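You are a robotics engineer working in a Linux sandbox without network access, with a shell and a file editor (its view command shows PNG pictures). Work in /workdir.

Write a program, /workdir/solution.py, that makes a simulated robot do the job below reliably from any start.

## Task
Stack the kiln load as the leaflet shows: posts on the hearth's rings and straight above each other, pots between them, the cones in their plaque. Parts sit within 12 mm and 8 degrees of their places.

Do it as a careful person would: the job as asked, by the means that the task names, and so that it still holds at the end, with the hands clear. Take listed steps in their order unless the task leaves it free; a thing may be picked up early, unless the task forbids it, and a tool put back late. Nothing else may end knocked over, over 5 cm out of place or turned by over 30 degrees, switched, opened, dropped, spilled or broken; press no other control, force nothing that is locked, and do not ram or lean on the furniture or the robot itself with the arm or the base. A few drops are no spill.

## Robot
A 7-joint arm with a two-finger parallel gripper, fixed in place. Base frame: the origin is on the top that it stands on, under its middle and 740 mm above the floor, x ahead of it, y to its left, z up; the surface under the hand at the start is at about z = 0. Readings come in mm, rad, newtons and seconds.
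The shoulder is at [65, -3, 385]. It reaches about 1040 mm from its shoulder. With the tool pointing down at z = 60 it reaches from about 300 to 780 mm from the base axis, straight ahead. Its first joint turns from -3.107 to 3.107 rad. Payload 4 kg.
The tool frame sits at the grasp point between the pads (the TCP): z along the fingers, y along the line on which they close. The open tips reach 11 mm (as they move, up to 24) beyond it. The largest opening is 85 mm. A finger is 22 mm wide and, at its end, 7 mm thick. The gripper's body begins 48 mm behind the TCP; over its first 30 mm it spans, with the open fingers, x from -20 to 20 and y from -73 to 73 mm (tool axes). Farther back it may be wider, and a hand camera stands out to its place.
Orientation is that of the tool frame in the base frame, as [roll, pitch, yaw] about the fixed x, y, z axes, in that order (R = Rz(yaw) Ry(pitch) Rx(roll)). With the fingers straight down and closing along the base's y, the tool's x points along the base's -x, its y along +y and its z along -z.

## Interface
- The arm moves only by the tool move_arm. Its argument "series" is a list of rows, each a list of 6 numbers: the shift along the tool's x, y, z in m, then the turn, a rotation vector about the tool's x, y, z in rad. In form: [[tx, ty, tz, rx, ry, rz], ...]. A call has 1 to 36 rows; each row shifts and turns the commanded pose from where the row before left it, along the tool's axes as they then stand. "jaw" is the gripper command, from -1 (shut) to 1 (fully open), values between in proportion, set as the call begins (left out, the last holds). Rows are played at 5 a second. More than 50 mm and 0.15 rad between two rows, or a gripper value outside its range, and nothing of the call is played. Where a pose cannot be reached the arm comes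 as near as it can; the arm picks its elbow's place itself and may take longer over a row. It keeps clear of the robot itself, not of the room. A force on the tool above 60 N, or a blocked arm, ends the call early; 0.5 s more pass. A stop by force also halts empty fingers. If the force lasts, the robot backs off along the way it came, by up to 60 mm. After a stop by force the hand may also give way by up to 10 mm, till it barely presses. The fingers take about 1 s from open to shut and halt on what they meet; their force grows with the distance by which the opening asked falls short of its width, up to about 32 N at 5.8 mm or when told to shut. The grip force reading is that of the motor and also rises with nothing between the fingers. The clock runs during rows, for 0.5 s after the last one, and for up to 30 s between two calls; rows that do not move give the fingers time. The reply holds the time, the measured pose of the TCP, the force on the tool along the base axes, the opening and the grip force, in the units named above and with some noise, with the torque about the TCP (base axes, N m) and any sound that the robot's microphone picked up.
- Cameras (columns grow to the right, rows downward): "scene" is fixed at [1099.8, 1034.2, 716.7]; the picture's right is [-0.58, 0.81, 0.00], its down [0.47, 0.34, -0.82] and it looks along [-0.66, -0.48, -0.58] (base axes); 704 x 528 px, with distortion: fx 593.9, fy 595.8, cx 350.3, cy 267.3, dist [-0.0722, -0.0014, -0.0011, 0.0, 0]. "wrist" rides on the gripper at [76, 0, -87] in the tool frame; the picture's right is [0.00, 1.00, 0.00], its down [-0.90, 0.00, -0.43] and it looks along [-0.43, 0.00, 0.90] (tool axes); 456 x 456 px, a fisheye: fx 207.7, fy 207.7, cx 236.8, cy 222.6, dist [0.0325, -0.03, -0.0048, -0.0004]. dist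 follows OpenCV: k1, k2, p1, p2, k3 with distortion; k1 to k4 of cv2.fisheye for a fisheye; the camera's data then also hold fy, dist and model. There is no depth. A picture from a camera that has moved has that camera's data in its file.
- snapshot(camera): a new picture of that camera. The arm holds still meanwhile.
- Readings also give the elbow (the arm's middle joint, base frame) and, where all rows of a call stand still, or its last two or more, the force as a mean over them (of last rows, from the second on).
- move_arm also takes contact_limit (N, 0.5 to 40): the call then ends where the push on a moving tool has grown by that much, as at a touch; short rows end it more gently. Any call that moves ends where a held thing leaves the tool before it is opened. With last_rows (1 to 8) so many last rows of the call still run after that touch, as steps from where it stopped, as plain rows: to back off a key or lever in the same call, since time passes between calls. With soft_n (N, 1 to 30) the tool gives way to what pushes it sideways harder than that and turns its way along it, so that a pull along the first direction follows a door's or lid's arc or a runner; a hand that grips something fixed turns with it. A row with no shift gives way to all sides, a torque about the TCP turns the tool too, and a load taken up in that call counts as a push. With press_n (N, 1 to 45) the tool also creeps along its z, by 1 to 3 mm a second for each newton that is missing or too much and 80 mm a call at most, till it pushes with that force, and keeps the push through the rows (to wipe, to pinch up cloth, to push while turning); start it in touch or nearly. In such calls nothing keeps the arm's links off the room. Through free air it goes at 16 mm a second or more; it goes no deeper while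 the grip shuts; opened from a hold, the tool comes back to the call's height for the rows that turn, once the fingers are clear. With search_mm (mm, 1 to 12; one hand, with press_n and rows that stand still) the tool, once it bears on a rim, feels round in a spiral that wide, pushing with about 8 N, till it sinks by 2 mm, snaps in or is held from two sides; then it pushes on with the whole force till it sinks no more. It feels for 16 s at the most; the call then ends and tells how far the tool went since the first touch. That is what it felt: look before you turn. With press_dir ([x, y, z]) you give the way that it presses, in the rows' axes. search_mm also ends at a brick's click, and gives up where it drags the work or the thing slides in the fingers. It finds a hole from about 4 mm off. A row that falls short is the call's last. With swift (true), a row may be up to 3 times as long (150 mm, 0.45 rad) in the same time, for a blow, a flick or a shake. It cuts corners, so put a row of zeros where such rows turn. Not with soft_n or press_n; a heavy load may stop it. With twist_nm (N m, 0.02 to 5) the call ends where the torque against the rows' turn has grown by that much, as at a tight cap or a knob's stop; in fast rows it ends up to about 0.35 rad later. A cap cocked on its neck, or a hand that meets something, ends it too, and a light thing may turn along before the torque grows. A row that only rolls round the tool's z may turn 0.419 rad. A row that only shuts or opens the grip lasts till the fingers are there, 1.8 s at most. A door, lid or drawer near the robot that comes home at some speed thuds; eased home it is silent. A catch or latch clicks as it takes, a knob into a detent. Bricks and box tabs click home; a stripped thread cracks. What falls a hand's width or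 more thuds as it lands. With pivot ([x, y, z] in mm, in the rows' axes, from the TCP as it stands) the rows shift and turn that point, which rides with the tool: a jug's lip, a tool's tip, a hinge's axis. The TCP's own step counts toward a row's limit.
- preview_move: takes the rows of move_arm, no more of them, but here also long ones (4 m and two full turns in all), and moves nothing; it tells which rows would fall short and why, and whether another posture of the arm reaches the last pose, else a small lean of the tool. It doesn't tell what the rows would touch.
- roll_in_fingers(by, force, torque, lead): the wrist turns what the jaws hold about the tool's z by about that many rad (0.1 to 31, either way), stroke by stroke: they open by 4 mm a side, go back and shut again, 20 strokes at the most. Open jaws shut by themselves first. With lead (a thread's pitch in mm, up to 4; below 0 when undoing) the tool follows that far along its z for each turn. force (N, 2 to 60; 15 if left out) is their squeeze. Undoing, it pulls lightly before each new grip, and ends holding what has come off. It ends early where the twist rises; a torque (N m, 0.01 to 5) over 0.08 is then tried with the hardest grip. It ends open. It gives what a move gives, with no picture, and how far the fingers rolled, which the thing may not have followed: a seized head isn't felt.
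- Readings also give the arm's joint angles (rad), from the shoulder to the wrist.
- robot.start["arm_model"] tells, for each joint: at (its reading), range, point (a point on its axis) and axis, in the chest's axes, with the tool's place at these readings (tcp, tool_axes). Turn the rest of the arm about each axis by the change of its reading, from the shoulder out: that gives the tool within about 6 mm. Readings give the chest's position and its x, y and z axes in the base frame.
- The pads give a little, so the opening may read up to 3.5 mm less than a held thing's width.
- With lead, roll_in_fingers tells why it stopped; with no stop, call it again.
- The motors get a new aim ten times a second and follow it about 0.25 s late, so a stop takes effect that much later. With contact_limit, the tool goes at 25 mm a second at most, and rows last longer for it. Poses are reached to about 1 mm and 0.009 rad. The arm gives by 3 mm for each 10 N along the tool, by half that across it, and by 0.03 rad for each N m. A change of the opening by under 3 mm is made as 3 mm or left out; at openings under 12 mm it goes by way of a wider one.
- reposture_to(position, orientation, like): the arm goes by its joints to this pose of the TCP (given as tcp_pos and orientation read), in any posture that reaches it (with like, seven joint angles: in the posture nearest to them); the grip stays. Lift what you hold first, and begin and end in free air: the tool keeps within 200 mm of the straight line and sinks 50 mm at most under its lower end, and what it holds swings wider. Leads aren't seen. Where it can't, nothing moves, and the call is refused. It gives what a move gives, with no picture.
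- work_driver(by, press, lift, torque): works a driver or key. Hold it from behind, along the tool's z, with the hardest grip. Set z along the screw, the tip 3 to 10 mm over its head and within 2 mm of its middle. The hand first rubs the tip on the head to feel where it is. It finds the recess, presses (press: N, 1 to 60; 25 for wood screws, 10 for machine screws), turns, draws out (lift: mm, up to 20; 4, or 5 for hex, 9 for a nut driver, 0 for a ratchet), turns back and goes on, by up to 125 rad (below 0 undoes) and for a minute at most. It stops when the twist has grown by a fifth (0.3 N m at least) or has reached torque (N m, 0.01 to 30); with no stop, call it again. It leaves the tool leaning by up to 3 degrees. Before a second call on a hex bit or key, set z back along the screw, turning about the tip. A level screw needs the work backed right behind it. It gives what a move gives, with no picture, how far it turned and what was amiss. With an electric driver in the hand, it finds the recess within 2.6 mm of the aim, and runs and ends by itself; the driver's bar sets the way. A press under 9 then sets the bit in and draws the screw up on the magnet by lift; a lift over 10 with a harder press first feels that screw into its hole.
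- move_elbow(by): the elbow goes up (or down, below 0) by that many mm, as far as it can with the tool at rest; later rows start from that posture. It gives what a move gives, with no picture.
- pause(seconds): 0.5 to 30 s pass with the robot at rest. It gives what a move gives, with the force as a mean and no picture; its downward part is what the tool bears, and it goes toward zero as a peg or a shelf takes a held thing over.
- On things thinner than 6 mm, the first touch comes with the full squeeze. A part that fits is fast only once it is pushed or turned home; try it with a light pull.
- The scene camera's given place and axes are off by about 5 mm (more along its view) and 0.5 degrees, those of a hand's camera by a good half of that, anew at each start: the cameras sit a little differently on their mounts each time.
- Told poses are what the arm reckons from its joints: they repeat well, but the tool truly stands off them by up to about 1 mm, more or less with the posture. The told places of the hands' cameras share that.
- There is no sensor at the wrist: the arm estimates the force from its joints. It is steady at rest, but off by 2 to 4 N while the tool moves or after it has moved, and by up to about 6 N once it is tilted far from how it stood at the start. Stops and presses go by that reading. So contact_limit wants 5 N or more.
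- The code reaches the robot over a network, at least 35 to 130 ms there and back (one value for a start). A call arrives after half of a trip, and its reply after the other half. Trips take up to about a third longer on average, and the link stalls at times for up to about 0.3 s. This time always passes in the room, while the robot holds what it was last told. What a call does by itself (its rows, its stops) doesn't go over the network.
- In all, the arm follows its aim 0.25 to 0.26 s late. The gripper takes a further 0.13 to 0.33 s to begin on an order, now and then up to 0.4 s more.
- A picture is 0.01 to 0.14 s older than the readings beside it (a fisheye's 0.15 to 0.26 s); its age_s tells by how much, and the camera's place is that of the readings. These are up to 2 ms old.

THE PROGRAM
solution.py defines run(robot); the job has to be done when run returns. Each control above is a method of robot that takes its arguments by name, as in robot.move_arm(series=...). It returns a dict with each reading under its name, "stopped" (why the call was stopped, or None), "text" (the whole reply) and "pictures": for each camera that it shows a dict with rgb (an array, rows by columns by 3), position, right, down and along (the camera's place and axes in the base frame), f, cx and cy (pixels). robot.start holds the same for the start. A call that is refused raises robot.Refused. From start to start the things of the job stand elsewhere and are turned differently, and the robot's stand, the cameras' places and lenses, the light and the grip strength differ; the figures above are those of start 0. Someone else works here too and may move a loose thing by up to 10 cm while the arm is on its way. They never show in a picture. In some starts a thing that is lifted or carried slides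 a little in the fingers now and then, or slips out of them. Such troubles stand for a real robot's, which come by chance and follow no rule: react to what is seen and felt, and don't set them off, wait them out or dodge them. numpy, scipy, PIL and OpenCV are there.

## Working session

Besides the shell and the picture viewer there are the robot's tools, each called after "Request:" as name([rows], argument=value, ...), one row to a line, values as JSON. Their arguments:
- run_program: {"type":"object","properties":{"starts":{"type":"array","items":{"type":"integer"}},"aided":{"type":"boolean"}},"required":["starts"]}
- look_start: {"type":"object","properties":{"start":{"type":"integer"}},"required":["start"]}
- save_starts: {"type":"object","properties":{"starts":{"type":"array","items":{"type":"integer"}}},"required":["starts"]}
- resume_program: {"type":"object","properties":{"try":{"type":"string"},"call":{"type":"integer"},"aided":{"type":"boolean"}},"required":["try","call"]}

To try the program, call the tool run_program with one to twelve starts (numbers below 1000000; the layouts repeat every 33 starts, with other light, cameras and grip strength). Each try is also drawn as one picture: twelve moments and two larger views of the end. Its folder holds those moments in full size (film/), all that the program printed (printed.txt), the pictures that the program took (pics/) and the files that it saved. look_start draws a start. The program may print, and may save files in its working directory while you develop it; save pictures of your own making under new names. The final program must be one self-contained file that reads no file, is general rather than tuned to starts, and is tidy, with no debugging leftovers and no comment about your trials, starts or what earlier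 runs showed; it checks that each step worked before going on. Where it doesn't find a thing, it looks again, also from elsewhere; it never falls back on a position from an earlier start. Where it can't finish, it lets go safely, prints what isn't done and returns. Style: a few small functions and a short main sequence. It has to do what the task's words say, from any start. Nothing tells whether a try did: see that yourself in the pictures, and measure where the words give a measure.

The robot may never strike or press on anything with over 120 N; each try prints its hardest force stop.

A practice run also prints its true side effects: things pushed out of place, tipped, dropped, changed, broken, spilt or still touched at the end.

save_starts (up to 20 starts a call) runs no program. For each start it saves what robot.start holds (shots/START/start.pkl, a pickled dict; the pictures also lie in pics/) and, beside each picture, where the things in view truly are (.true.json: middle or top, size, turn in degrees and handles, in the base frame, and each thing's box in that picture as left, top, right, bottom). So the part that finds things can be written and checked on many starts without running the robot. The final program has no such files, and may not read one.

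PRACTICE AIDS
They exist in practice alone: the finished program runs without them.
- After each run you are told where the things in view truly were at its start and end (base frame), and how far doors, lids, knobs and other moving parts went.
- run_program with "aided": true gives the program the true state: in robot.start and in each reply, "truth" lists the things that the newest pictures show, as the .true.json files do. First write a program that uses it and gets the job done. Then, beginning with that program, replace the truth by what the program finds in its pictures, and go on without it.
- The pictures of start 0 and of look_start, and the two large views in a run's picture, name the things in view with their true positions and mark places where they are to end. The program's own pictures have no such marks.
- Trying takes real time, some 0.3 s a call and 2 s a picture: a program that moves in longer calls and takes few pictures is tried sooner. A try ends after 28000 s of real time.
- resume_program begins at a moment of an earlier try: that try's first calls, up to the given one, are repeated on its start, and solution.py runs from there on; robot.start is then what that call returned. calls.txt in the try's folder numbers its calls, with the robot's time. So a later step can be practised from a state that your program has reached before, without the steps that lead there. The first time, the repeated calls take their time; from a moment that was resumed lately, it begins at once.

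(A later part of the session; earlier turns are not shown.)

```bash
cd /workdir; python - <<'EOF'
import re,glob,numpy as np
for f in sorted(glob.glob('runs/02[34]*/log.txt')):
    L=open(f).read().split('\n'); out=[]; on=False
    for l in L:
        if l.startswith('   from'):
            on='cone' in l or 'plaque' in l; 
            if on: out.append('|'+l.split()[1][0]+' t'+'/'.join(l.split('tilt')[1].split()[:2]))
        if on and l.startswith('   touch'):
            v=np.array(re.search(r'\[(.*?)\]',l)[1].split(),float); out.append(f'({v[0]:.1f},{v[1]:.1f},{v[2]:.0f})')
        if on and l.startswith('   refit') and out[-1].startswith('('):
            v=np.array(re.search(r'\[(.*?)\]',l)[1].split(),float); out.append(f'seen{v[:2].round(1)}')
    print(f[5:-8],*out)
EOF
```

```text
023_start0
023_start1009 |p t0/0 (0.3,0.2,0) seen[0.4 1.3] |y t0/0 |y t0/0 |y t15/15 (0.3,-0.6,5) (2.0,0.3,5) (0.9,1.4,5) (-0.8,0.7,1) seen[-0.4 -0.9] |o t0/0 (0.5,0.2,0) seen[ 1.8 -0.1] |p t0/0 (0.5,0.4,0) seen[0.6 0.4]
023_start1017 |p t0/0 (0.6,0.4,0) seen[0.7 0.2] |y t0/0 (-0.0,0.2,4) (1.1,0.2,4) (1.1,0.9,4) (-0.3,0.9,4) (-1.5,0.0,4) (-0.4,-1.3,4) (0.3,-1.3,4) (2.6,0.7,3) (1.6,2.2,4) (-1.2,2.0,4) (-2.7,-0.1,4) (-1.1,-2.2,4) (1.1,-2.9,4) seen[0.8 1. ] |y t0/0 (0.5,0.3,8) (0.8,0.3,8) (1.0,0.7,8) (-0.9,1.7,7) (-1.4,-0.8,2) seen[1.  0.5] |o t0/0 (0.3,0.5,0) seen[0.8 0.3] |p t0/0 (0.2,0.1,0) seen[0.5 0. ]
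023_start1019 |p t0/0 (0.2,0.3,1) seen[0.6 1.2] |y t0/0 (0.7,0.3,0) seen[1.6 0.9] |o t0/0 (0.5,0.3,1) seen[1.2 1. ] |p t0/0 (0.3,0.3,0) seen[-0.1  1.2]
023_start103 |p t0/0 (0.1,0.4,0) seen[-0.2 -0.3] |y t0/0 (0.1,-0.4,-0) seen[-0.3 -0.9] |o t0/0 (-0.2,0.3,1) seen[-0.1 -0.4] |p t0/0 (0.6,0.3,0) seen[ 0.  -0.5]
023_start11
023_start3 |p t0/0 |p t0/0 (0.2,0.2,0) seen[-0.1 -0.8] |y t0/0
023_start5 |p t0/0 (0.1,0.1,1) seen[-0.3 -0.2] |y t0/0 (0.5,0.3,0) seen[0.7 0.8] |o t0/0 (0.3,0.3,1) seen[0.4 1.9] |p t0/0 (0.5,0.7,1) seen[1.  1.9]
023_start7 |p t0/0 (0.5,0.3,1) seen[ 0.1 -0.6] |y t0/0 (0.4,0.2,0) seen[ 1.3 -0.8] |o t0/0 (0.2,0.3,5) (1.3,-0.4,5) (0.6,1.9,5) (-0.8,0.8,5) (-0.9,0.1,5) (-0.9,-0.9,5) (0.2,-1.1,5) (2.5,-0.0,5) (1.7,1.9,5) (-1.0,2.8,6) (-2.9,-0.0,6) (-1.1,-2.3,5) (1.0,-2.4,5) seen[1.2 1.6] |o t0/0 (0.0,0.2,0) seen[ 2.2 -1.2] |p t0/0 (0.0,0.5,1) seen[ 2.  -0.4]
023_start9 |p t0/0 (0.1,0.5,1) seen[ 0.7 -0.3] |p t0/0 (-0.1,-0.1,0) seen[ 0.  -0.4] |p t0/0 (0.2,0.3,1) seen[ 0.4 -0.4] |p t0/0 (0.1,0.4,1) seen[ 0.4 -0.4] |p t0/0 (0.1,0.3,1) seen[ 0.7 -0.3] |p t0/0 (0.2,0.4,1) seen[ 0.4 -0.4] |p t0/0 (-0.2,0.3,1) seen[ 0.1 -0.5] |p t0/0 (0.0,0.3,0) seen[ 0.6 -0.3] |p t0/0 (-0.3,0.4,0) seen[-0.  -0.2] |p t0/0 (0.1,0.4,1) seen[-0.  -0.5] |p t0/0 (0.1,0.6,1) seen[-0.4 -0.7] |p t0/0 (0.2,0.4,1) seen[ 0.  -0.3] |p t0/0 (0.2,0.1,0) seen[ 0.4 -0.4] |p t0/0 (0.1,0.6,1) seen[ 0.1 -0.4] |p t0/0 (0.0,0.1,1) seen[ 0.  -0.5] |p t0/0 (0.0,-0.0,0) seen[ 0.4 -0.5] |p t0/0 (0.1,0.5,1) seen[ 0.8 -0.2] |p t0/0 (-0.1,0.3,0) seen[ 0.2 -0.5] |p t0/0 (0.0,-0.0,1) seen[ 0.5 -0.4] |p t0/0 (0.1,0.7,1) seen[ 0.4 -0. ] |p t0/0 (-0.1,0.3,0) seen[ 0.  -0.3] |p t0/0 (-0.3,-0.0,1) seen[-0.5 -0.5] |p t0/0 (-0.2,0.2,1) seen[ 0.1 -0.5] |p t0/0 (0.2,0.7,1) seen[-0.1 -0.3] |p t0/0 (-0.2,0.3,1) seen[-0.1 -0.4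] |p t0/0 (0.0,0.6,1) seen[ 0.3 -0.1] |p t0/0 (0.2,0.3,1) seen[ 0.4 -0.1] |p t0/0 (-0.1,-0.0,0) seen[ 0.2 -0.8]
024_start2000 |p t0/0 |p t0/0 (0.2,0.6,1) seen[0.2 1.5] |y t0/0 (0.3,0.4,4) (1.5,-0.2,4) (0.1,1.3,4) (-0.3,1.0,4) (-1.5,0.1,4) (-0.4,-0.9,4) (0.2,-1.0,4) (0.6,0.2,4) (2.4,-0.3,4) (1.3,2.2,10) (-1.4,1.9,10) (-2.7,-0.1,9) (-1.5,-1.8,10) (1.4,-2.3,4) seen[-1.3  1. ] |o t0/0 (0.2,0.1,0) seen[ 1.4 -2. ] |p t0/0 (0.0,0.3,0) seen[ 0.1 -1.7]
024_start2001 |p t0/0 (0.6,0.2,-0) seen[0.7 1.3] |y t0/0 (0.6,0.2,0) seen[1.  1.4] |o t0/0 (0.4,0.6,0) seen[-0.2  1.7] |p t0/0 (0.5,0.4,1) seen[-0.2  1.6]
024_start2002 |p t0/0 (0.1,0.5,1) seen[-0.4  0.2] |y t0/0 (0.4,0.7,-0) seen[-0.2 -0.2] |o t0/0 (-0.0,0.1,0) seen[-0.6 -0.6] |p t0/0 (0.6,0.5,0) seen[-0.7 -0.4]
024_start2003 |p t0/0 (-0.0,0.2,0) seen[-0.4  0.5] |y t0/0 (0.6,0.4,0) seen[1.2 0.6] |o t0/0 (-0.3,-0.1,0) seen[ 0.3 -0.1] |p t0/0 (0.6,0.2,1) seen[1.  0.8]
024_start2004
024_start2005 |p t0/0 (-0.3,0.3,1) seen[-0.1  0.7] |y t0/0 (0.3,0.2,0) seen[-0.   0.8] |o t0/0 (-0.2,-0.3,0) seen[-0.1  0.5] |p t0/0 (0.4,0.6,0) seen[-0.5  0.8]
024_start2006 |p t0/0 (0.1,0.5,0) seen[-0.3  0.3] |y t0/0 (0.4,0.7,1) seen[-0.   1.1] |o t0/0 (0.1,0.3,1) seen[-0.6  0.6] |p t0/0 (0.4,0.7,0) seen[0.4 0.6]
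024_start2007 |p t0/0 (0.4,0.5,-0) seen[-0.2  0.8] |y t0/0 (-0.0,0.4,0) seen[0.5 0.7] |o t0/0 (0.8,1.0,1) seen[-0.  -0.2] |p t0/0 (0.7,0.5,1) seen[-0.3  1. ]
024_start2008 |p t0/0 (0.2,0.3,0) seen[-0.4  0. ] |y t0/0 (0.5,0.3,0) seen[0.8 1.2] |o t0/0 (0.1,0.0,0) seen[0.2 0.1] |p t0/0 (0.3,0.8,1) seen[-0.2  0.2]
024_start2009 |p t0/0 (0.4,0.4,1) seen[0.3 1.4] |y t0/0 (0.4,0.6,0) seen[-0.1  1.8] |o t0/0 (0.2,0.2,0) seen[0.8 1.2] |p t0/0 (0.4,0.3,0) seen[0.2 1.3]
024_start2010 |p t0/0 (-0.3,0.4,1) seen[0.  0.7] |y t0/0 (0.5,0.1,0) seen[1.1 0.4] |o t0/0 (-0.1,0.0,0) seen[0.6 0.6] |p t0/0 (0.2,-0.4,0) seen[-0.1  0.2]
024_start2011 |p t0/0 (-0.2,-0.1,3) seen[0.5 1.8] |y t0/0 (-0.2,-0.3,0) seen[-2.1  1.6] |o t0/0 (0.6,0.2,0) seen[-0.4  1.8] |p t0/0 (0.4,0.4,0) seen[0.4 2.5]
```

Request:
run_program(starts=[2004,2012,2013,2014,2015,2016,2017,2018,2019,2020,2021,2022], aided=false)

```text
start 2004: the program ran to its end; ended at 770 s after 407 calls; force stops 0; side effects: none; picture: runs/025_start2004/film.png
truly, at the start (base frame, mm): tall kiln post middle [608.0, 317.0, 42.0], turned 179.0 degrees; sake cup middle [663.0, 325.0, 35.0], turned 180.0 degrees; tall kiln post middle [598.0, 400.0, 42.0], turned -180.0 degrees; sake cup middle [663.0, 407.0, 35.0], turned -180.0 degrees; tall kiln post middle [598.0, 475.0, 42.0], turned -180.0 degrees; sake cup middle [665.0, 517.0, 35.0], turned -172.0 degrees; round kiln shelf middle [800.0, 380.0, 56.0], turned -180.0 degrees; short kiln post middle [302.0, 325.0, 32.0], turned 180.0 degrees; sauce dish middle [212.0, 369.0, 26.0], turned 173.0 degrees; short kiln post middle [302.0, 400.0, 32.0], turned 180.0 degrees; sauce dish middle [398.0, 598.0, 26.0], turned -22.0 degrees; short kiln post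 middle [304.0, 460.0, 32.0], turned 96.0 degrees; sauce dish middle [126.0, 628.0, 20.0], turned -27.0 degrees; round kiln shelf middle [100.0, 380.0, 56.0], turned -180.0 degrees; bud vase middle [735.0, 591.0, 43.0], turned 49.0 degrees; bud vase middle [830.0, 585.0, 43.0], turned 34.0 degrees
truly, at the end (base frame, mm): tall kiln post middle [508.0, 435.0, 78.0], turned -167.0 degrees; sake cup middle [406.0, 376.0, 71.0], turned 120.0 degrees; tall kiln post middle [393.0, 434.0, 78.0], turned -159.0 degrees; round kiln shelf middle [449.0, 401.0, 112.0], turned -169.0 degrees; short kiln post middle [393.0, 434.0, 136.0], turned 165.0 degrees; sauce dish middle [404.0, 376.0, 130.0], turned -16.0 degrees; round kiln shelf middle [451.0, 400.0, 160.0], turned 23.0 degrees; bud vase middle [494.0, 376.0, 195.0], turned 94.0 degrees; bud vase middle [404.0, 377.0, 195.0], turned 127.0 degrees; cone plaque middle [451.0, 445.0, 172.0], turned 180.0 degrees; yellow witness cone middle [487.0, 449.0, 204.0], turned 180.0 degrees; orange witness cone middle [451.0, 449.0, 204.0], turned -180.0 degrees; purple witness cone middle [412.0, 445.0, 204.0], turned -60.0 degrees; kiln hearth middle [450.0, 400.0, 30.0], turned -180.0 degrees; kiln ware board middle [450.0, 450.0, 26.0], turned -180.0 degrees
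The kiln load is stacked.

start 2012: the program ran to its end; ended at 998 s after 510 calls; force stops 0; side effects: none; picture: runs/025_start2012/film.png
truly, at the start (base frame, mm): tall kiln post middle [598.0, 225.0, 42.0], turned -180.0 degrees; sake cup middle [663.0, 225.0, 35.0], turned -180.0 degrees; tall kiln post middle [598.0, 300.0, 42.0], turned -180.0 degrees; sake cup middle [654.0, 291.0, 35.0], turned 75.0 degrees; tall kiln post middle [598.0, 375.0, 42.0], turned -180.0 degrees; sake cup middle [663.0, 389.0, 35.0], turned -180.0 degrees; round kiln shelf middle [800.0, 280.0, 56.0], turned -180.0 degrees; short kiln post middle [302.0, 225.0, 32.0], turned -180.0 degrees; sauce dish middle [237.0, 225.0, 26.0], turned -180.0 degrees; short kiln post middle [302.0, 300.0, 32.0], turned 180.0 degrees; sauce dish middle [219.0, 334.0, 26.0], turned 89.0 degrees; short kiln post middle [302.0, 375.0, 32.0], turned -180.0 degrees; sauce dish middle [404.0, 528.0, 20.0], turned 28.0 degrees; round kiln shelf middle [100.0, 280.0, 56.0], turned -180.0 degrees; bud vase middle [542.0, 497.0, 43.0], turned 54.0 degrees; bud vase middle [825.0, 440.0, 43.0], turned -180.0 degrees
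truly, at the end (base frame, mm): sake cup middle [451.0, 354.0, 71.0], turned -150.0 degrees; tall kiln post middle [392.0, 335.0, 78.0], turned -165.0 degrees; sake cup middle [406.0, 275.0, 71.0], turned 75.0 degrees; round kiln shelf middle [450.0, 302.0, 112.0], turned -148.0 degrees; short kiln post middle [394.0, 334.0, 136.0], turned 165.0 degrees; sauce dish middle [405.0, 276.0, 130.0], turned 54.0 degrees; round kiln shelf middle [451.0, 302.0, 160.0], turned 15.0 degrees; bud vase middle [495.0, 273.0, 195.0], turned 41.0 degrees; bud vase middle [405.0, 276.0, 195.0], turned -105.0 degrees; cone plaque middle [450.0, 346.0, 172.0], turned 180.0 degrees; yellow witness cone middle [488.0, 346.0, 204.0], turned 60.0 degrees; orange witness cone middle [451.0, 349.0, 204.0], turned 180.0 degrees; purple witness cone middle [415.0, 350.0, 204.0], turned 180.0 degrees; kiln hearth middle [450.0, 300.0, 30.0], turned -180.0 degrees; kiln ware board middle [450.0, 350.0, 26.0], turned -180.0 degrees; kiln leaflet middle [475.0, 6.0, 133.0], turned 164.0 degrees
Looking again: stopped in row 6: the held thing left the tool; the commanded pose is now the measured one.
Looking again: the arm fell short.
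The kiln load is stacked.

start 2013: the program ran to its end; ended at 731 s after 403 calls; force stops 0; side effects: none; picture: runs/025_start2013/film.png
truly, at the start (base frame, mm): tall kiln post middle [598.0, 325.0, 42.0], turned -180.0 degrees; sake cup middle [745.0, 252.0, 23.0], turned -97.0 degrees; tall kiln post middle [598.0, 400.0, 42.0], turned -180.0 degrees; sake cup middle [668.0, 368.0, 35.0], turned -172.0 degrees; tall kiln post middle [598.0, 475.0, 42.0], turned -180.0 degrees; sake cup middle [663.0, 489.0, 35.0], turned -180.0 degrees; round kiln shelf middle [800.0, 380.0, 56.0], turned -180.0 degrees; short kiln post middle [302.0, 325.0, 32.0], turned 180.0 degrees; sauce dish middle [208.0, 313.0, 26.0], turned -96.0 degrees; short kiln post middle [302.0, 400.0, 32.0], turned 180.0 degrees; sauce dish middle [210.0, 486.0, 26.0], turned -26.0 degrees; short kiln post middle [302.0, 475.0, 32.0], turned -180.0 degrees; sauce dish middle [82.0, 601.0, 26.0], turned 149.0 degrees; round kiln shelf middle [100.0, 380.0, 56.0], turned -180.0 degrees; bud vase middle [706.0, 574.0, 43.0], turned -104.0 degrees; bud vase middle [610.0, 591.0, 43.0], turned 169.0 degrees
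truly, at the end (base frame, mm): tall kiln post middle [393.0, 433.0, 78.0], turned -179.0 degrees; sake cup middle [403.0, 374.0, 71.0], turned -90.0 degrees; round kiln shelf middle [449.0, 400.0, 112.0], turned -163.0 degrees; short kiln post middle [392.0, 435.0, 136.0], turned 150.0 degrees; sauce dish middle [404.0, 374.0, 130.0], turned -110.0 degrees; round kiln shelf middle [449.0, 400.0, 160.0], turned 18.0 degrees; bud vase middle [405.0, 375.0, 195.0], turned -45.0 degrees; bud vase middle [496.0, 375.0, 195.0], turned 154.0 degrees; cone plaque middle [453.0, 443.0, 172.0], turned 0.0 degrees; yellow witness cone middle [489.0, 444.0, 204.0], turned -180.0 degrees; orange witness cone middle [453.0, 444.0, 204.0], turned -180.0 degrees; purple witness cone middle [418.0, 445.0, 204.0], turned -179.0 degrees; kiln hearth middle [450.0, 400.0, 30.0], turned -180.0 degrees; kiln ware board middle [450.0, 450.0, 26.0], turned -180.0 degrees; kiln leaflet middle [486.0, 161.0, 133.0], turned 180.0 degrees
The kiln load is stacked.

start 2014: the program ran to its end; ended at 815 s after 433 calls; force stops 0; side effects: none; picture: runs/025_start2014/film.png
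truly, at the start (base frame, mm): tall kiln post middle [594.0, 312.0, 42.0], turned 73.0 degrees; sake cup middle [661.0, 310.0, 35.0], turned -93.0 degrees; tall kiln post middle [598.0, 400.0, 42.0], turned -180.0 degrees; sake cup middle [663.0, 407.0, 35.0], turned -180.0 degrees; tall kiln post middle [598.0, 475.0, 42.0], turned -180.0 degrees; sake cup middle [663.0, 489.0, 35.0], turned -180.0 degrees; round kiln shelf middle [800.0, 380.0, 56.0], turned -180.0 degrees; short kiln post middle [302.0, 325.0, 32.0], turned 180.0 degrees; sauce dish middle [208.0, 320.0, 26.0], turned -154.0 degrees; short kiln post middle [302.0, 400.0, 32.0], turned 180.0 degrees; sauce dish middle [127.0, 626.0, 21.0], turned -171.0 degrees; short kiln post middle [285.0, 462.0, 32.0], turned -149.0 degrees; sauce dish middle [415.0, 595.0, 26.0], turned 0.0 degrees; round kiln shelf middle [100.0, 380.0, 56.0], turned -180.0 degrees; bud vase middle [643.0, 583.0, 43.0], turned 62.0 degrees; bud vase middle [718.0, 603.0, 43.0], turned -32.0 degrees
truly, at the end (base frame, mm): sake cup middle [450.0, 454.0, 71.0], turned -78.0 degrees; tall kiln post middle [507.0, 435.0, 78.0], turned -165.0 degrees; sake cup middle [404.0, 374.0, 71.0], turned 120.0 degrees; tall kiln post middle [392.0, 434.0, 78.0], turned -178.0 degrees; round kiln shelf middle [448.0, 400.0, 112.0], turned 101.0 degrees; short kiln post middle [393.0, 435.0, 136.0], turned 164.0 degrees; sauce dish middle [403.0, 377.0, 130.0], turned -151.0 degrees; round kiln shelf middle [447.0, 402.0, 160.0], turned 21.0 degrees; bud vase middle [493.0, 374.0, 195.0], turned 47.0 degrees; bud vase middle [404.0, 375.0, 195.0], turned 25.0 degrees; cone plaque middle [450.0, 445.0, 172.0], turned -180.0 degrees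; yellow witness cone middle [488.0, 445.0, 204.0], turned 59.0 degrees; orange witness cone middle [449.0, 449.0, 204.0], turned -180.0 degrees; purple witness cone middle [411.0, 445.0, 204.0], turned -60.0 degrees; kiln hearth middle [450.0, 400.0, 30.0], turned -180.0 degrees; kiln ware board middle [450.0, 450.0, 26.0], turned 180.0 degrees
Looking again: the short post is not where it was.
The kiln load is stacked.

start 2015: the program ran to its end; ended at 780 s after 409 calls; force stops 0; side effects: none; picture: runs/025_start2015/film.png
truly, at the start (base frame, mm): tall kiln post middle [598.0, 325.0, 42.0], turned -180.0 degrees; sake cup middle [663.0, 325.0, 35.0], turned 180.0 degrees; tall kiln post middle [593.0, 420.0, 42.0], turned -91.0 degrees; sake cup middle [663.0, 407.0, 35.0], turned -180.0 degrees; tall kiln post middle [598.0, 475.0, 42.0], turned -180.0 degrees; sake cup middle [663.0, 489.0, 35.0], turned -180.0 degrees; round kiln shelf middle [800.0, 380.0, 56.0], turned -180.0 degrees; short kiln post middle [302.0, 325.0, 32.0], turned 180.0 degrees; sauce dish middle [183.0, 274.0, 21.0], turned -105.0 degrees; short kiln post middle [302.0, 400.0, 32.0], turned 180.0 degrees; sauce dish middle [417.0, 589.0, 26.0], turned -157.0 degrees; short kiln post middle [302.0, 475.0, 32.0], turned -180.0 degrees; sauce dish middle [132.0, 628.0, 20.0], turned 109.0 degrees; round kiln shelf middle [100.0, 380.0, 56.0], turned -180.0 degrees; bud vase middle [514.0, 570.0, 43.0], turned -67.0 degrees; bud vase middle [665.0, 572.0, 43.0], turned -116.0 degrees
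truly, at the end (base frame, mm): sake cup middle [450.0, 452.0, 71.0], turned 165.0 degrees; sake cup middle [405.0, 372.0, 71.0], turned 120.0 degrees; tall kiln post middle [392.0, 434.0, 78.0], turned -180.0 degrees; round kiln shelf middle [452.0, 397.0, 112.0], turned 102.0 degrees; short kiln post middle [393.0, 434.0, 136.0], turned 150.0 degrees; sauce dish middle [403.0, 375.0, 130.0], turned 131.0 degrees; round kiln shelf middle [451.0, 399.0, 160.0], turned 21.0 degrees; bud vase middle [495.0, 373.0, 195.0], turned -82.0 degrees; bud vase middle [405.0, 374.0, 195.0], turned -86.0 degrees; cone plaque middle [450.0, 443.0, 172.0], turned 180.0 degrees; yellow witness cone middle [486.0, 447.0, 204.0], turned 180.0 degrees; orange witness cone middle [449.0, 447.0, 204.0], turned -180.0 degrees; purple witness cone middle [414.0, 447.0, 204.0], turned -180.0 degrees; kiln hearth middle [450.0, 400.0, 30.0], turned -180.0 degrees; kiln ware board middle [450.0, 450.0, 26.0], turned 180.0 degrees; kiln leaflet middle [451.0, 136.0, 133.0], turned 175.0 degrees
The kiln load is stacked.

start 2016: the program ran to its end; ended at 411 s after 198 calls; force stops 0; side effects: none; picture: runs/025_start2016/film.png
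truly, at the start (base frame, mm): tall kiln post middle [498.0, 325.0, 42.0], turned -180.0 degrees; sake cup middle [563.0, 325.0, 35.0], turned 180.0 degrees; tall kiln post middle [498.0, 400.0, 42.0], turned -180.0 degrees; sake cup middle [567.0, 468.0, 35.0], turned -13.0 degrees; tall kiln post middle [498.0, 475.0, 42.0], turned -180.0 degrees; sake cup middle [628.0, 250.0, 23.0], turned 175.0 degrees; round kiln shelf middle [700.0, 380.0, 56.0], turned -180.0 degrees; short kiln post middle [202.0, 325.0, 32.0], turned 180.0 degrees; sauce dish middle [111.0, 326.0, 26.0], turned 93.0 degrees; short kiln post middle [202.0, 400.0, 32.0], turned 180.0 degrees; sauce dish middle [137.0, 407.0, 26.0], turned -180.0 degrees; short kiln post middle [202.0, 475.0, 32.0], turned -180.0 degrees; sauce dish middle [282.0, 590.0, 26.0], turned -83.0 degrees; round kiln shelf middle [0.0, 380.0, 56.0], turned -180.0 degrees; bud vase middle [569.0, 600.0, 43.0], turned -134.0 degrees; bud vase middle [725.0, 561.0, 43.0], turned -36.0 degrees
truly, at the end (base frame, mm): tall kiln post middle [351.0, 333.0, 78.0], turned -165.0 degrees; sake cup middle [305.0, 375.0, 71.0], turned -165.0 degrees; tall kiln post middle [293.0, 434.0, 78.0], turned -165.0 degrees; sake cup middle [350.0, 453.0, 71.0], turned -13.0 degrees; tall kiln post middle [409.0, 434.0, 78.0], turned -179.0 degrees; sake cup middle [735.0, 261.0, 23.0], turned 13.0 degrees; round kiln shelf middle [700.0, 380.0, 56.0], turned -180.0 degrees; short kiln post middle [202.0, 325.0, 32.0], turned -180.0 degrees; sauce dish middle [111.0, 326.0, 26.0], turned 93.0 degrees; short kiln post middle [202.0, 400.0, 32.0], turned -180.0 degrees; sauce dish middle [137.0, 407.0, 26.0], turned -180.0 degrees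; short kiln post middle [202.0, 475.0, 32.0], turned -180.0 degrees; sauce dish middle [282.0, 590.0, 26.0], turned -83.0 degrees; round kiln shelf middle [0.0, 380.0, 56.0], turned -180.0 degrees; bud vase middle [569.0, 600.0, 43.0], turned -133.0 degrees; bud vase middle [725.0, 561.0, 43.0], turned -36.0 degrees
Looking again: stopped in row 4: the held thing left the tool; the commanded pose is now the measured one.
Looking again: the cup is not where it was.
Looking again: the cup is not where it was.
Looking again: the arm fell short.
Looking again: no cup was found that can be brought to its place.
Not in place: cup, shelf, short post, short post, short post, dish, dish, dish, shelf, vase, vase, plaque, yellow cone, orange cone, purple cone.

start 2017: the program ran to its end; ended at 811 s after 433 calls; force stops 0; side effects: none; picture: runs/025_start2017/film.png
truly, at the start (base frame, mm): tall kiln post middle [591.0, 242.0, 42.0], turned 73.0 degrees; sake cup middle [663.0, 225.0, 35.0], turned -180.0 degrees; tall kiln post middle [608.0, 289.0, 42.0], turned 164.0 degrees; sake cup middle [663.0, 307.0, 35.0], turned -180.0 degrees; tall kiln post middle [604.0, 366.0, 42.0], turned -178.0 degrees; sake cup middle [663.0, 389.0, 35.0], turned -180.0 degrees; round kiln shelf middle [800.0, 280.0, 56.0], turned -180.0 degrees; short kiln post middle [302.0, 225.0, 32.0], turned 180.0 degrees; sauce dish middle [228.0, 194.0, 26.0], turned 81.0 degrees; short kiln post middle [302.0, 300.0, 32.0], turned 180.0 degrees; sauce dish middle [237.0, 307.0, 26.0], turned -180.0 degrees; short kiln post middle [302.0, 375.0, 32.0], turned -180.0 degrees; sauce dish middle [378.0, 487.0, 26.0], turned 94.0 degrees; round kiln shelf middle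 [100.0, 280.0, 56.0], turned -180.0 degrees; bud vase middle [635.0, 497.0, 43.0], turned 140.0 degrees; bud vase middle [806.0, 423.0, 43.0], turned -52.0 degrees
truly, at the end (base frame, mm): tall kiln post middle [394.0, 334.0, 78.0], turned 179.0 degrees; sake cup middle [406.0, 276.0, 71.0], turned -180.0 degrees; round kiln shelf middle [449.0, 301.0, 112.0], turned -160.0 degrees; short kiln post middle [394.0, 334.0, 136.0], turned 165.0 degrees; sauce dish middle [405.0, 276.0, 130.0], turned 120.0 degrees; round kiln shelf middle [450.0, 302.0, 160.0], turned 15.0 degrees; bud vase middle [496.0, 274.0, 195.0], turned 125.0 degrees; bud vase middle [408.0, 272.0, 195.0], turned 37.0 degrees; cone plaque middle [450.0, 344.0, 172.0], turned 180.0 degrees; yellow witness cone middle [485.0, 349.0, 204.0], turned 180.0 degrees; orange witness cone middle [450.0, 349.0, 204.0], turned -179.0 degrees; purple witness cone middle [414.0, 349.0, 204.0], turned 180.0 degrees; kiln hearth middle [450.0, 300.0, 30.0], turned -180.0 degrees; kiln ware board middle [450.0, 350.0, 26.0], turned -180.0 degrees; kiln leaflet middle [495.0, 37.0, 133.0], turned -173.0 degrees
The kiln load is stacked.

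start 2018: the program ran to its end; ended at 899 s after 466 calls; force stops 0; side effects: none; picture: runs/025_start2018/film.png
truly, at the start (base frame, mm): tall kiln post middle [598.0, 325.0, 42.0], turned -180.0 degrees; sake cup middle [663.0, 302.0, 35.0], turned -114.0 degrees; tall kiln post middle [598.0, 400.0, 42.0], turned -180.0 degrees; sake cup middle [663.0, 407.0, 35.0], turned 180.0 degrees; tall kiln post middle [598.0, 475.0, 42.0], turned -180.0 degrees; sake cup middle [663.0, 489.0, 35.0], turned 180.0 degrees; round kiln shelf middle [800.0, 380.0, 56.0], turned -180.0 degrees; short kiln post middle [302.0, 325.0, 32.0], turned 180.0 degrees; sauce dish middle [167.0, 273.0, 20.0], turned -8.0 degrees; short kiln post middle [302.0, 400.0, 32.0], turned 180.0 degrees; sauce dish middle [237.0, 407.0, 26.0], turned -180.0 degrees; short kiln post middle [302.0, 475.0, 32.0], turned 180.0 degrees; sauce dish middle [237.0, 489.0, 26.0], turned -180.0 degrees; round kiln shelf middle [100.0, 380.0, 56.0], turned -180.0 degrees; bud vase middle [681.0, 595.0, 43.0], turned 82.0 degrees; bud vase middle [531.0, 593.0, 43.0], turned -49.0 degrees
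truly, at the end (base frame, mm): sake cup middle [406.0, 375.0, 71.0], turned 120.0 degrees; tall kiln post middle [394.0, 434.0, 78.0], turned -180.0 degrees; round kiln shelf middle [449.0, 400.0, 112.0], turned -169.0 degrees; short kiln post middle [394.0, 435.0, 136.0], turned 165.0 degrees; sauce dish middle [404.0, 375.0, 130.0], turned 165.0 degrees; round kiln shelf middle [454.0, 400.0, 160.0], turned 21.0 degrees; bud vase middle [407.0, 374.0, 195.0], turned 141.0 degrees; bud vase middle [497.0, 375.0, 195.0], turned -64.0 degrees; cone plaque middle [451.0, 444.0, 172.0], turned 0.0 degrees; yellow witness cone middle [486.0, 448.0, 204.0], turned 180.0 degrees; orange witness cone middle [450.0, 447.0, 204.0], turned -180.0 degrees; purple witness cone middle [412.0, 443.0, 204.0], turned -60.0 degrees; kiln hearth middle [450.0, 400.0, 30.0], turned -180.0 degrees; kiln ware board middle [450.0, 450.0, 26.0], turned -180.0 degrees; kiln leaflet middle [494.0, 121.0, 133.0], turned -174.0 degrees
Looking again: the fingers missed the cup.
Looking again: no free way.
The kiln load is stacked.

start 2019: the program ran to its end; ended at 773 s after 407 calls; force stops 0; side effects: none; picture: runs/025_start2019/film.png
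truly, at the start (base frame, mm): tall kiln post middle [598.0, 325.0, 42.0], turned -180.0 degrees; sake cup middle [663.0, 325.0, 35.0], turned 180.0 degrees; tall kiln post middle [598.0, 400.0, 42.0], turned -180.0 degrees; sake cup middle [663.0, 407.0, 35.0], turned -180.0 degrees; tall kiln post middle [598.0, 475.0, 42.0], turned -180.0 degrees; sake cup middle [663.0, 489.0, 35.0], turned -180.0 degrees; round kiln shelf middle [800.0, 380.0, 56.0], turned -180.0 degrees; short kiln post middle [302.0, 325.0, 32.0], turned 180.0 degrees; sauce dish middle [237.0, 325.0, 26.0], turned -180.0 degrees; short kiln post middle [302.0, 400.0, 32.0], turned 180.0 degrees; sauce dish middle [237.0, 407.0, 26.0], turned -180.0 degrees; short kiln post middle [302.0, 475.0, 32.0], turned -180.0 degrees; sauce dish middle [474.0, 593.0, 26.0], turned 145.0 degrees; round kiln shelf middle [100.0, 380.0, 56.0], turned -180.0 degrees; bud vase middle [651.0, 567.0, 43.0], turned -166.0 degrees; bud vase middle [823.0, 599.0, 43.0], turned 9.0 degrees
truly, at the end (base frame, mm): sake cup middle [450.0, 453.0, 71.0], turned -165.0 degrees; tall kiln post middle [508.0, 434.0, 78.0], turned -180.0 degrees; sake cup middle [404.0, 373.0, 71.0], turned 119.0 degrees; tall kiln post middle [392.0, 434.0, 78.0], turned -165.0 degrees; round kiln shelf middle [450.0, 401.0, 112.0], turned -163.0 degrees; short kiln post middle [392.0, 434.0, 136.0], turned 150.0 degrees; short kiln post middle [507.0, 435.0, 136.0], turned 165.0 degrees; sauce dish middle [404.0, 374.0, 130.0], turned 130.0 degrees; round kiln shelf middle [449.0, 400.0, 160.0], turned 23.0 degrees; bud vase middle [493.0, 373.0, 195.0], turned 180.0 degrees; bud vase middle [403.0, 376.0, 195.0], turned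 98.0 degrees; cone plaque middle [450.0, 444.0, 172.0], turned 180.0 degrees; yellow witness cone middle [485.0, 447.0, 204.0], turned 180.0 degrees; orange witness cone middle [449.0, 447.0, 204.0], turned 180.0 degrees; purple witness cone middle [413.0, 447.0, 204.0], turned 180.0 degrees; kiln hearth middle [450.0, 400.0, 30.0], turned -180.0 degrees
The kiln load is stacked.

start 2020: the program ran to its end; ended at 856 s after 463 calls; force stops 0; side effects: none; picture: runs/025_start2020/film.png
truly, at the start (base frame, mm): tall kiln post middle [598.0, 325.0, 42.0], turned -180.0 degrees; sake cup middle [663.0, 325.0, 35.0], turned 180.0 degrees; tall kiln post middle [607.0, 395.0, 42.0], turned -150.0 degrees; sake cup middle [663.0, 407.0, 35.0], turned -180.0 degrees; tall kiln post middle [598.0, 475.0, 42.0], turned -180.0 degrees; sake cup middle [663.0, 489.0, 35.0], turned -180.0 degrees; round kiln shelf middle [800.0, 380.0, 56.0], turned -180.0 degrees; short kiln post middle [307.0, 316.0, 32.0], turned 133.0 degrees; sauce dish middle [216.0, 330.0, 26.0], turned 53.0 degrees; short kiln post middle [302.0, 400.0, 32.0], turned 180.0 degrees; sauce dish middle [237.0, 407.0, 26.0], turned -180.0 degrees; short kiln post middle [302.0, 475.0, 32.0], turned -180.0 degrees; sauce dish middle [237.0, 489.0, 26.0], turned -180.0 degrees; round kiln shelf middle [100.0, 380.0, 56.0], turned -180.0 degrees; bud vase middle [572.0, 587.0, 43.0], turned -34.0 degrees; bud vase middle [655.0, 591.0, 43.0], turned -163.0 degrees
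truly, at the end (base frame, mm): sake cup middle [405.0, 375.0, 71.0], turned 120.0 degrees; tall kiln post middle [393.0, 434.0, 78.0], turned -165.0 degrees; round kiln shelf middle [451.0, 401.0, 112.0], turned -159.0 degrees; short kiln post middle [393.0, 435.0, 136.0], turned 103.0 degrees; sauce dish middle [405.0, 375.0, 130.0], turned 151.0 degrees; round kiln shelf middle [449.0, 403.0, 160.0], turned 21.0 degrees; bud vase middle [495.0, 374.0, 195.0], turned -49.0 degrees; bud vase middle [406.0, 374.0, 195.0], turned 3.0 degrees; cone plaque middle [450.0, 444.0, 172.0], turned -180.0 degrees; yellow witness cone middle [485.0, 449.0, 204.0], turned 180.0 degrees; orange witness cone middle [450.0, 449.0, 204.0], turned 180.0 degrees; purple witness cone middle [414.0, 448.0, 204.0], turned 180.0 degrees; kiln hearth middle [450.0, 400.0, 30.0], turned -180.0 degrees; kiln ware board middle [450.0, 450.0, 26.0], turned -180.0 degrees; kiln leaflet middle [491.0, 113.0, 133.0], turned -178.0 degrees
Looking again: stopped in row 4: the held thing left the tool; the commanded pose is now the measured one.
The kiln load is stacked.

start 2021: the program ran to its end; ended at 802 s after 427 calls; force stops 0; side effects: none; picture: runs/025_start2021/film.png
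truly, at the start (base frame, mm): tall kiln post middle [598.0, 325.0, 42.0], turned -180.0 degrees; sake cup middle [663.0, 325.0, 35.0], turned 180.0 degrees; tall kiln post middle [598.0, 400.0, 42.0], turned -180.0 degrees; sake cup middle [663.0, 407.0, 35.0], turned -180.0 degrees; tall kiln post middle [598.0, 475.0, 42.0], turned -180.0 degrees; sake cup middle [663.0, 489.0, 35.0], turned -180.0 degrees; round kiln shelf middle [800.0, 380.0, 56.0], turned -180.0 degrees; short kiln post middle [302.0, 325.0, 32.0], turned 180.0 degrees; sauce dish middle [237.0, 325.0, 26.0], turned -180.0 degrees; short kiln post middle [302.0, 400.0, 32.0], turned 180.0 degrees; sauce dish middle [238.0, 469.0, 26.0], turned -68.0 degrees; short kiln post middle [302.0, 475.0, 32.0], turned -180.0 degrees; sauce dish middle [402.0, 581.0, 26.0], turned 22.0 degrees; round kiln shelf middle [100.0, 380.0, 56.0], turned -180.0 degrees; bud vase middle [685.0, 562.0, 43.0], turned -81.0 degrees; bud vase middle [563.0, 575.0, 43.0], turned -9.0 degrees
truly, at the end (base frame, mm): tall kiln post middle [507.0, 435.0, 78.0], turned -176.0 degrees; sake cup middle [404.0, 376.0, 71.0], turned 120.0 degrees; tall kiln post middle [392.0, 434.0, 78.0], turned 180.0 degrees; round kiln shelf middle [450.0, 401.0, 112.0], turned 102.0 degrees; short kiln post middle [393.0, 435.0, 136.0], turned 150.0 degrees; sauce dish middle [405.0, 375.0, 130.0], turned 8.0 degrees; round kiln shelf middle [450.0, 402.0, 160.0], turned 23.0 degrees; bud vase middle [406.0, 375.0, 195.0], turned -37.0 degrees; bud vase middle [495.0, 374.0, 195.0], turned -24.0 degrees; cone plaque middle [450.0, 445.0, 172.0], turned -180.0 degrees; yellow witness cone middle [486.0, 449.0, 204.0], turned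 -179.0 degrees; orange witness cone middle [451.0, 449.0, 204.0], turned 180.0 degrees; purple witness cone middle [415.0, 449.0, 204.0], turned -180.0 degrees; kiln hearth middle [450.0, 400.0, 30.0], turned -180.0 degrees; kiln ware board middle [450.0, 450.0, 26.0], turned 180.0 degrees; kiln leaflet middle [450.0, 134.0, 133.0], turned 176.0 degrees
The kiln load is stacked.

start 2022: the program ran to its end; ended at 792 s after 414 calls; force stops 0; side effects: none; picture: runs/025_start2022/film.png
truly, at the start (base frame, mm): tall kiln post middle [598.0, 325.0, 42.0], turned -180.0 degrees; sake cup middle [663.0, 325.0, 35.0], turned 180.0 degrees; tall kiln post middle [598.0, 400.0, 42.0], turned -180.0 degrees; sake cup middle [663.0, 407.0, 35.0], turned -180.0 degrees; tall kiln post middle [598.0, 475.0, 42.0], turned -180.0 degrees; sake cup middle [663.0, 489.0, 35.0], turned -180.0 degrees; round kiln shelf middle [800.0, 380.0, 56.0], turned -180.0 degrees; short kiln post middle [302.0, 325.0, 32.0], turned 180.0 degrees; sauce dish middle [193.0, 287.0, 26.0], turned -83.0 degrees; short kiln post middle [302.0, 400.0, 32.0], turned 180.0 degrees; sauce dish middle [390.0, 596.0, 26.0], turned 107.0 degrees; short kiln post middle [302.0, 475.0, 32.0], turned -180.0 degrees; sauce dish middle [237.0, 489.0, 26.0], turned -180.0 degrees; round kiln shelf middle [100.0, 380.0, 56.0], turned -180.0 degrees; bud vase middle [505.0, 571.0, 43.0], turned -13.0 degrees; bud vase middle [645.0, 611.0, 43.0], turned 38.0 degrees
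truly, at the end (base frame, mm): sake cup middle [405.0, 374.0, 71.0], turned 120.0 degrees; tall kiln post middle [393.0, 434.0, 78.0], turned -180.0 degrees; round kiln shelf middle [452.0, 401.0, 112.0], turned 99.0 degrees; short kiln post middle [394.0, 436.0, 136.0], turned 165.0 degrees; sauce dish middle [405.0, 375.0, 130.0], turned 93.0 degrees; round kiln shelf middle [454.0, 402.0, 160.0], turned 21.0 degrees; bud vase middle [496.0, 375.0, 195.0], turned -29.0 degrees; bud vase middle [407.0, 375.0, 195.0], turned 83.0 degrees; cone plaque middle [449.0, 444.0, 172.0], turned 180.0 degrees; yellow witness cone middle [481.0, 444.0, 204.0], turned -60.0 degrees; orange witness cone middle [447.0, 448.0, 204.0], turned -180.0 degrees; purple witness cone middle [412.0, 448.0, 204.0], turned 180.0 degrees; kiln hearth middle [450.0, 400.0, 30.0], turned -180.0 degrees; kiln ware board middle [450.0, 450.0, 26.0], turned 180.0 degrees; kiln leaflet middle [450.0, 122.0, 133.0], turned 179.0 degrees
The kiln load is stacked.
```

```bash
cd /workdir; awk '/TROUBLE/{f=1} f' runs/025_start2016/log.txt | grep -v -E "shelf|dish|vase|cone|plaque|short post|tall post" | cut -c1-170 | head -90; grep -B12 -m1 TROUBLE runs/025_start2016/log.txt | cut -c1-170
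```

```text
TROUBLE stopped in row 4: the held thing left the tool; the commanded pose is now the measured one 119
   picture 127 t 248.3
   picture 131 t 255.1
   picture 135 t 262.8
   picture 139 t 267.3
   refit cup [0.29 0.3  0.  ] 0.0 [0.96 0.92 3.  ] [350.68 453.29  48.  ]
   refit cup [0.63 0.14 0.  ] 0.0 [0.95 0.91 3.4 ] [305.58 374.73  48.  ]
      guess cup standing [732.83 263.64  20.98] 14 0.65
      guess cup standing [170.08 561.15  34.55] 36 0.33
      guess cup standing [720.07 269.59  31.83] 16 0.52
      guess cup lying [730.39 269.63  23.61] 88 0.79
      guess cup lying [756.89 253.03  21.26] 61 0.54
      guess cup lying [723.54 266.86  27.1 ] 91 0.83
   found cup [723.54 266.86  27.1 ] 91 0.58
STEP cup [395.78 374.3   48.  ] 0 1 0
   options 0 []
   options 1 [504]
   from cup [701.68 274.    27.68] to [510.28 330.57  12.  ] tilt 31 75 width 48
   picture 143 t 287.1
   picture 145 t 289.1
   refit cup [2.28 0.02 2.8 ] 6.8 [0.25 0.84 2.  ] [703.97 274.02  30.47]
TROUBLE the cup is not where it was 145
   picture 152 t 301.7
   picture 156 t 308.5
   picture 160 t 316.1
   picture 164 t 320.7
   refit cup [-0.   0.1  0. ] 0.0 [0.96 0.91 3.  ] [350.68 453.39  48.  ]
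   refit cup [0.04 0.04 0.  ] 0.0 [0.94 0.91 3.4 ] [305.63 374.78  48.  ]
      guess cup standing [733.32 263.58  20.75] 14 0.64
      guess cup standing [170.29 560.64  34.6 ] 35 0.36
      guess cup standing [720.1  269.84  32.27] 17 0.5
      guess cup lying [730.72 268.68  23.34] 89 0.79
      guess cup lying [756.68 251.98  21.4 ] 62 0.54
      guess cup lying [723.41 267.09  27.33] 91 0.83
   found cup [723.41 267.09  27.33] 91 0.58
STEP cup [395.78 374.3   48.  ] 0 1 0
   options 0 []
   options 1 [494]
   from cup [701.68 274.62  27.77] to [510.28 330.57  12.  ] tilt 32 75 width 48
   picture 168 t 342.6
   picture 170 t 344.6
   refit cup [ 1.86 -0.33  3.02] 5.3 [0.24 0.81 2.  ] [703.54 274.29  30.79]
TROUBLE the cup is not where it was 170
   picture 177 t 357.0
   picture 181 t 363.6
   picture 185 t 371.2
   picture 189 t 375.8
   refit cup [-0.05 -0.    0.  ] 0.0 [0.96 0.92 3.  ] [350.63 453.39  48.  ]
   refit cup [-0.11 -0.04  0.  ] 0.0 [0.95 0.91 3.39] [305.52 374.74  48.  ]
      guess cup standing [732.55 263.73  20.63] 13 0.63
      guess cup standing [170.55 560.31  34.4 ] 31 0.38
      guess cup standing [715.13 273.42  34.24] 16 0.43
      guess cup lying [730.38 269.21  23.5 ] 88 0.79
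      guess cup lying [758.74 253.44  21.56] 64 0.5
      guess cup lying [722.28 267.45  27.78] 92 0.84
   found cup [722.28 267.45  27.78] 92 0.58
STEP cup [395.78 374.3   48.  ] 0 1 0
   options 0 []
   options 1 [512]
   from cup [700.51 274.83  28.64] to [510.28 330.57  12.  ] tilt 31 75 width 48
TROUBLE the arm fell short 193
STEP cup [395.78 374.3   48.  ] 0 0 0
   options 0 []
TROUBLE no cup was found that can be brought to its place 196
   touch [0.12 0.21 0.84] [0.4, -0.8, -0.1] True 47.6
   picture 108 t 214.8
   refit cup [0.17 0.31 0.  ] 0.0 [0.96 0.92 1.  ] [304.96 374.6   48.  ]
STEP cup [395.78 374.3   48.  ] 0 1 1
   options 1512 [3, 4, 4]
   from cup [623.17 253.78   0.  ] to [395.78 374.3   48.  ] tilt 0 0 width 48
   picture 112 t 222.2
   refit cup [ 4.69 -3.55  0.  ] 0.0 [0.97 0.96 1.  ] [627.87 250.24   0.  ]
   picture 115 t 225.2
   refit cup [-0.02 -0.04  0.  ] 0.0 [0.97 0.95 1.  ] [627.84 250.2    0.  ]
   grip 46.8 19.8 [-0.2, 0.7, -0.3] [-0.11  0.02 -0.14]
   lifted 46.8 [0.2, 1.1, -2.0]
TROUBLE stopped in row 4: the held thing left the tool; the commanded pose is now the measured one 119
```

```bash
cd /workdir; for n in 2012 2018 2020; do echo == $n; grep -B9 TROUBLE runs/025_start$n/log.txt | grep -v -E "guess|found" | cut -c1-150; done
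```

```text
== 2012
   picture 127 t 253.5
   refit cup [-1.82 -0.29  0.  ] 0.0 [0.94 0.83 1.  ] [493.96 275.19  48.  ]
STEP shelf [450.35 301.84 108.  ] 0 1 1
   options 536 [232, 233, 233]
   from shelf [799.9  281.64  52.  ] to [450.35 301.84 108.  ] tilt 62 86 width 8
   picture 133 t 265.0
   refit shelf [ 0.83 -0.9   0.  ] 0.0 [0.77 0.84 0.9 ] [800.73 280.74  52.  ]
   picture 136 t 268.0
   grip 20.5 25.0 [-1.8, 4.3, 3.4] [ 0.38  3.78 -1.63]
TROUBLE stopped in row 6: the held thing left the tool; the commanded pose is now the measured one 139
--
STEP shelf [450.35 301.84 108.  ] 0 1 1
   options 536 [231, 231, 233]
   from shelf [807.94 281.72  52.  ] to [450.35 301.84 108.  ] tilt 55 86 width 8
   picture 168 t 340.7
   refit shelf [ 0.25 -1.64  0.  ] 0.0 [0.84 0.82 0.91] [808.19 280.08  52.  ]
TROUBLE the arm fell short 171
== 2018
   refit cup [0.01 0.19 0.  ] 0.0 [0.97 0.95 1.  ] [406.32 373.97  48.  ]
STEP cup [497.3  373.61  48.  ] 0 1 1
   options 440 [6, 6, 6]
   from cup [664.81 488.06  12.  ] to [497.3  373.61  48.  ] tilt 15 15 width 48
   picture 112 t 229.7
   refit cup [ 0.14 -0.58  0.  ] 0.0 [0.97 0.96 1.  ] [664.95 487.48  12.  ]
   picture 115 t 232.7
   refit cup [-0.13 -0.19  0.  ] 0.0 [0.97 0.96 1.  ] [664.82 487.28  12.  ]
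   grip 0.0 27.4 [-0.6, -0.1, 0.9] [0.09 0.42 0.25]
TROUBLE the fingers missed the cup 118
--
   options 83 [153, 153, 153]
   from dish [168.96 284.1   10.77] to [497.3  373.61 116.  ] tilt 14 45 width 49
   picture 273 t 531.2
   picture 275 t 533.3
   refit dish [-1.72 -2.51 -1.2 ] 4.3 [0.95 0.98 2.  ] [167.24 281.58   9.57]
   picture 278 t 536.4
   refit dish [-1.33  0.32  0.54] 2.7 [0.95 0.98 1.  ] [165.91 281.9   10.12]
   grip 49.6 33.2 [0.8, 0.6, 1.5] [ 0.28 -0.33 -0.88]
   lifted 49.6 [0.2, 0.6, -0.45]
TROUBLE no free way 281
== 2020
STEP vase [404.81 373.36 164.  ] 0 1 1
   options 726 [10, 11, 11]
   from vase [653.31 590.92  12.  ] to [404.81 373.36 164.  ] tilt 30 30 width 25
   picture 306 t 563.8
   refit vase [0.72 0.02 0.  ] 0.0 [0.97 0.92 1.  ] [654.03 590.93  12.  ]
   picture 309 t 566.7
   refit vase [-0.04  0.08  0.  ] 0.0 [0.97 0.93 1.  ] [654.   591.02  12.  ]
   grip 25.2 31.9 [0.7, -3.3, 1.5] [ 0.22 -0.11  0.07]
   lifted 25.2 [-1.78, -3.83, -0.83]
TROUBLE stopped in row 4: the held thing left the tool; the commanded pose is now the measured one 313
```

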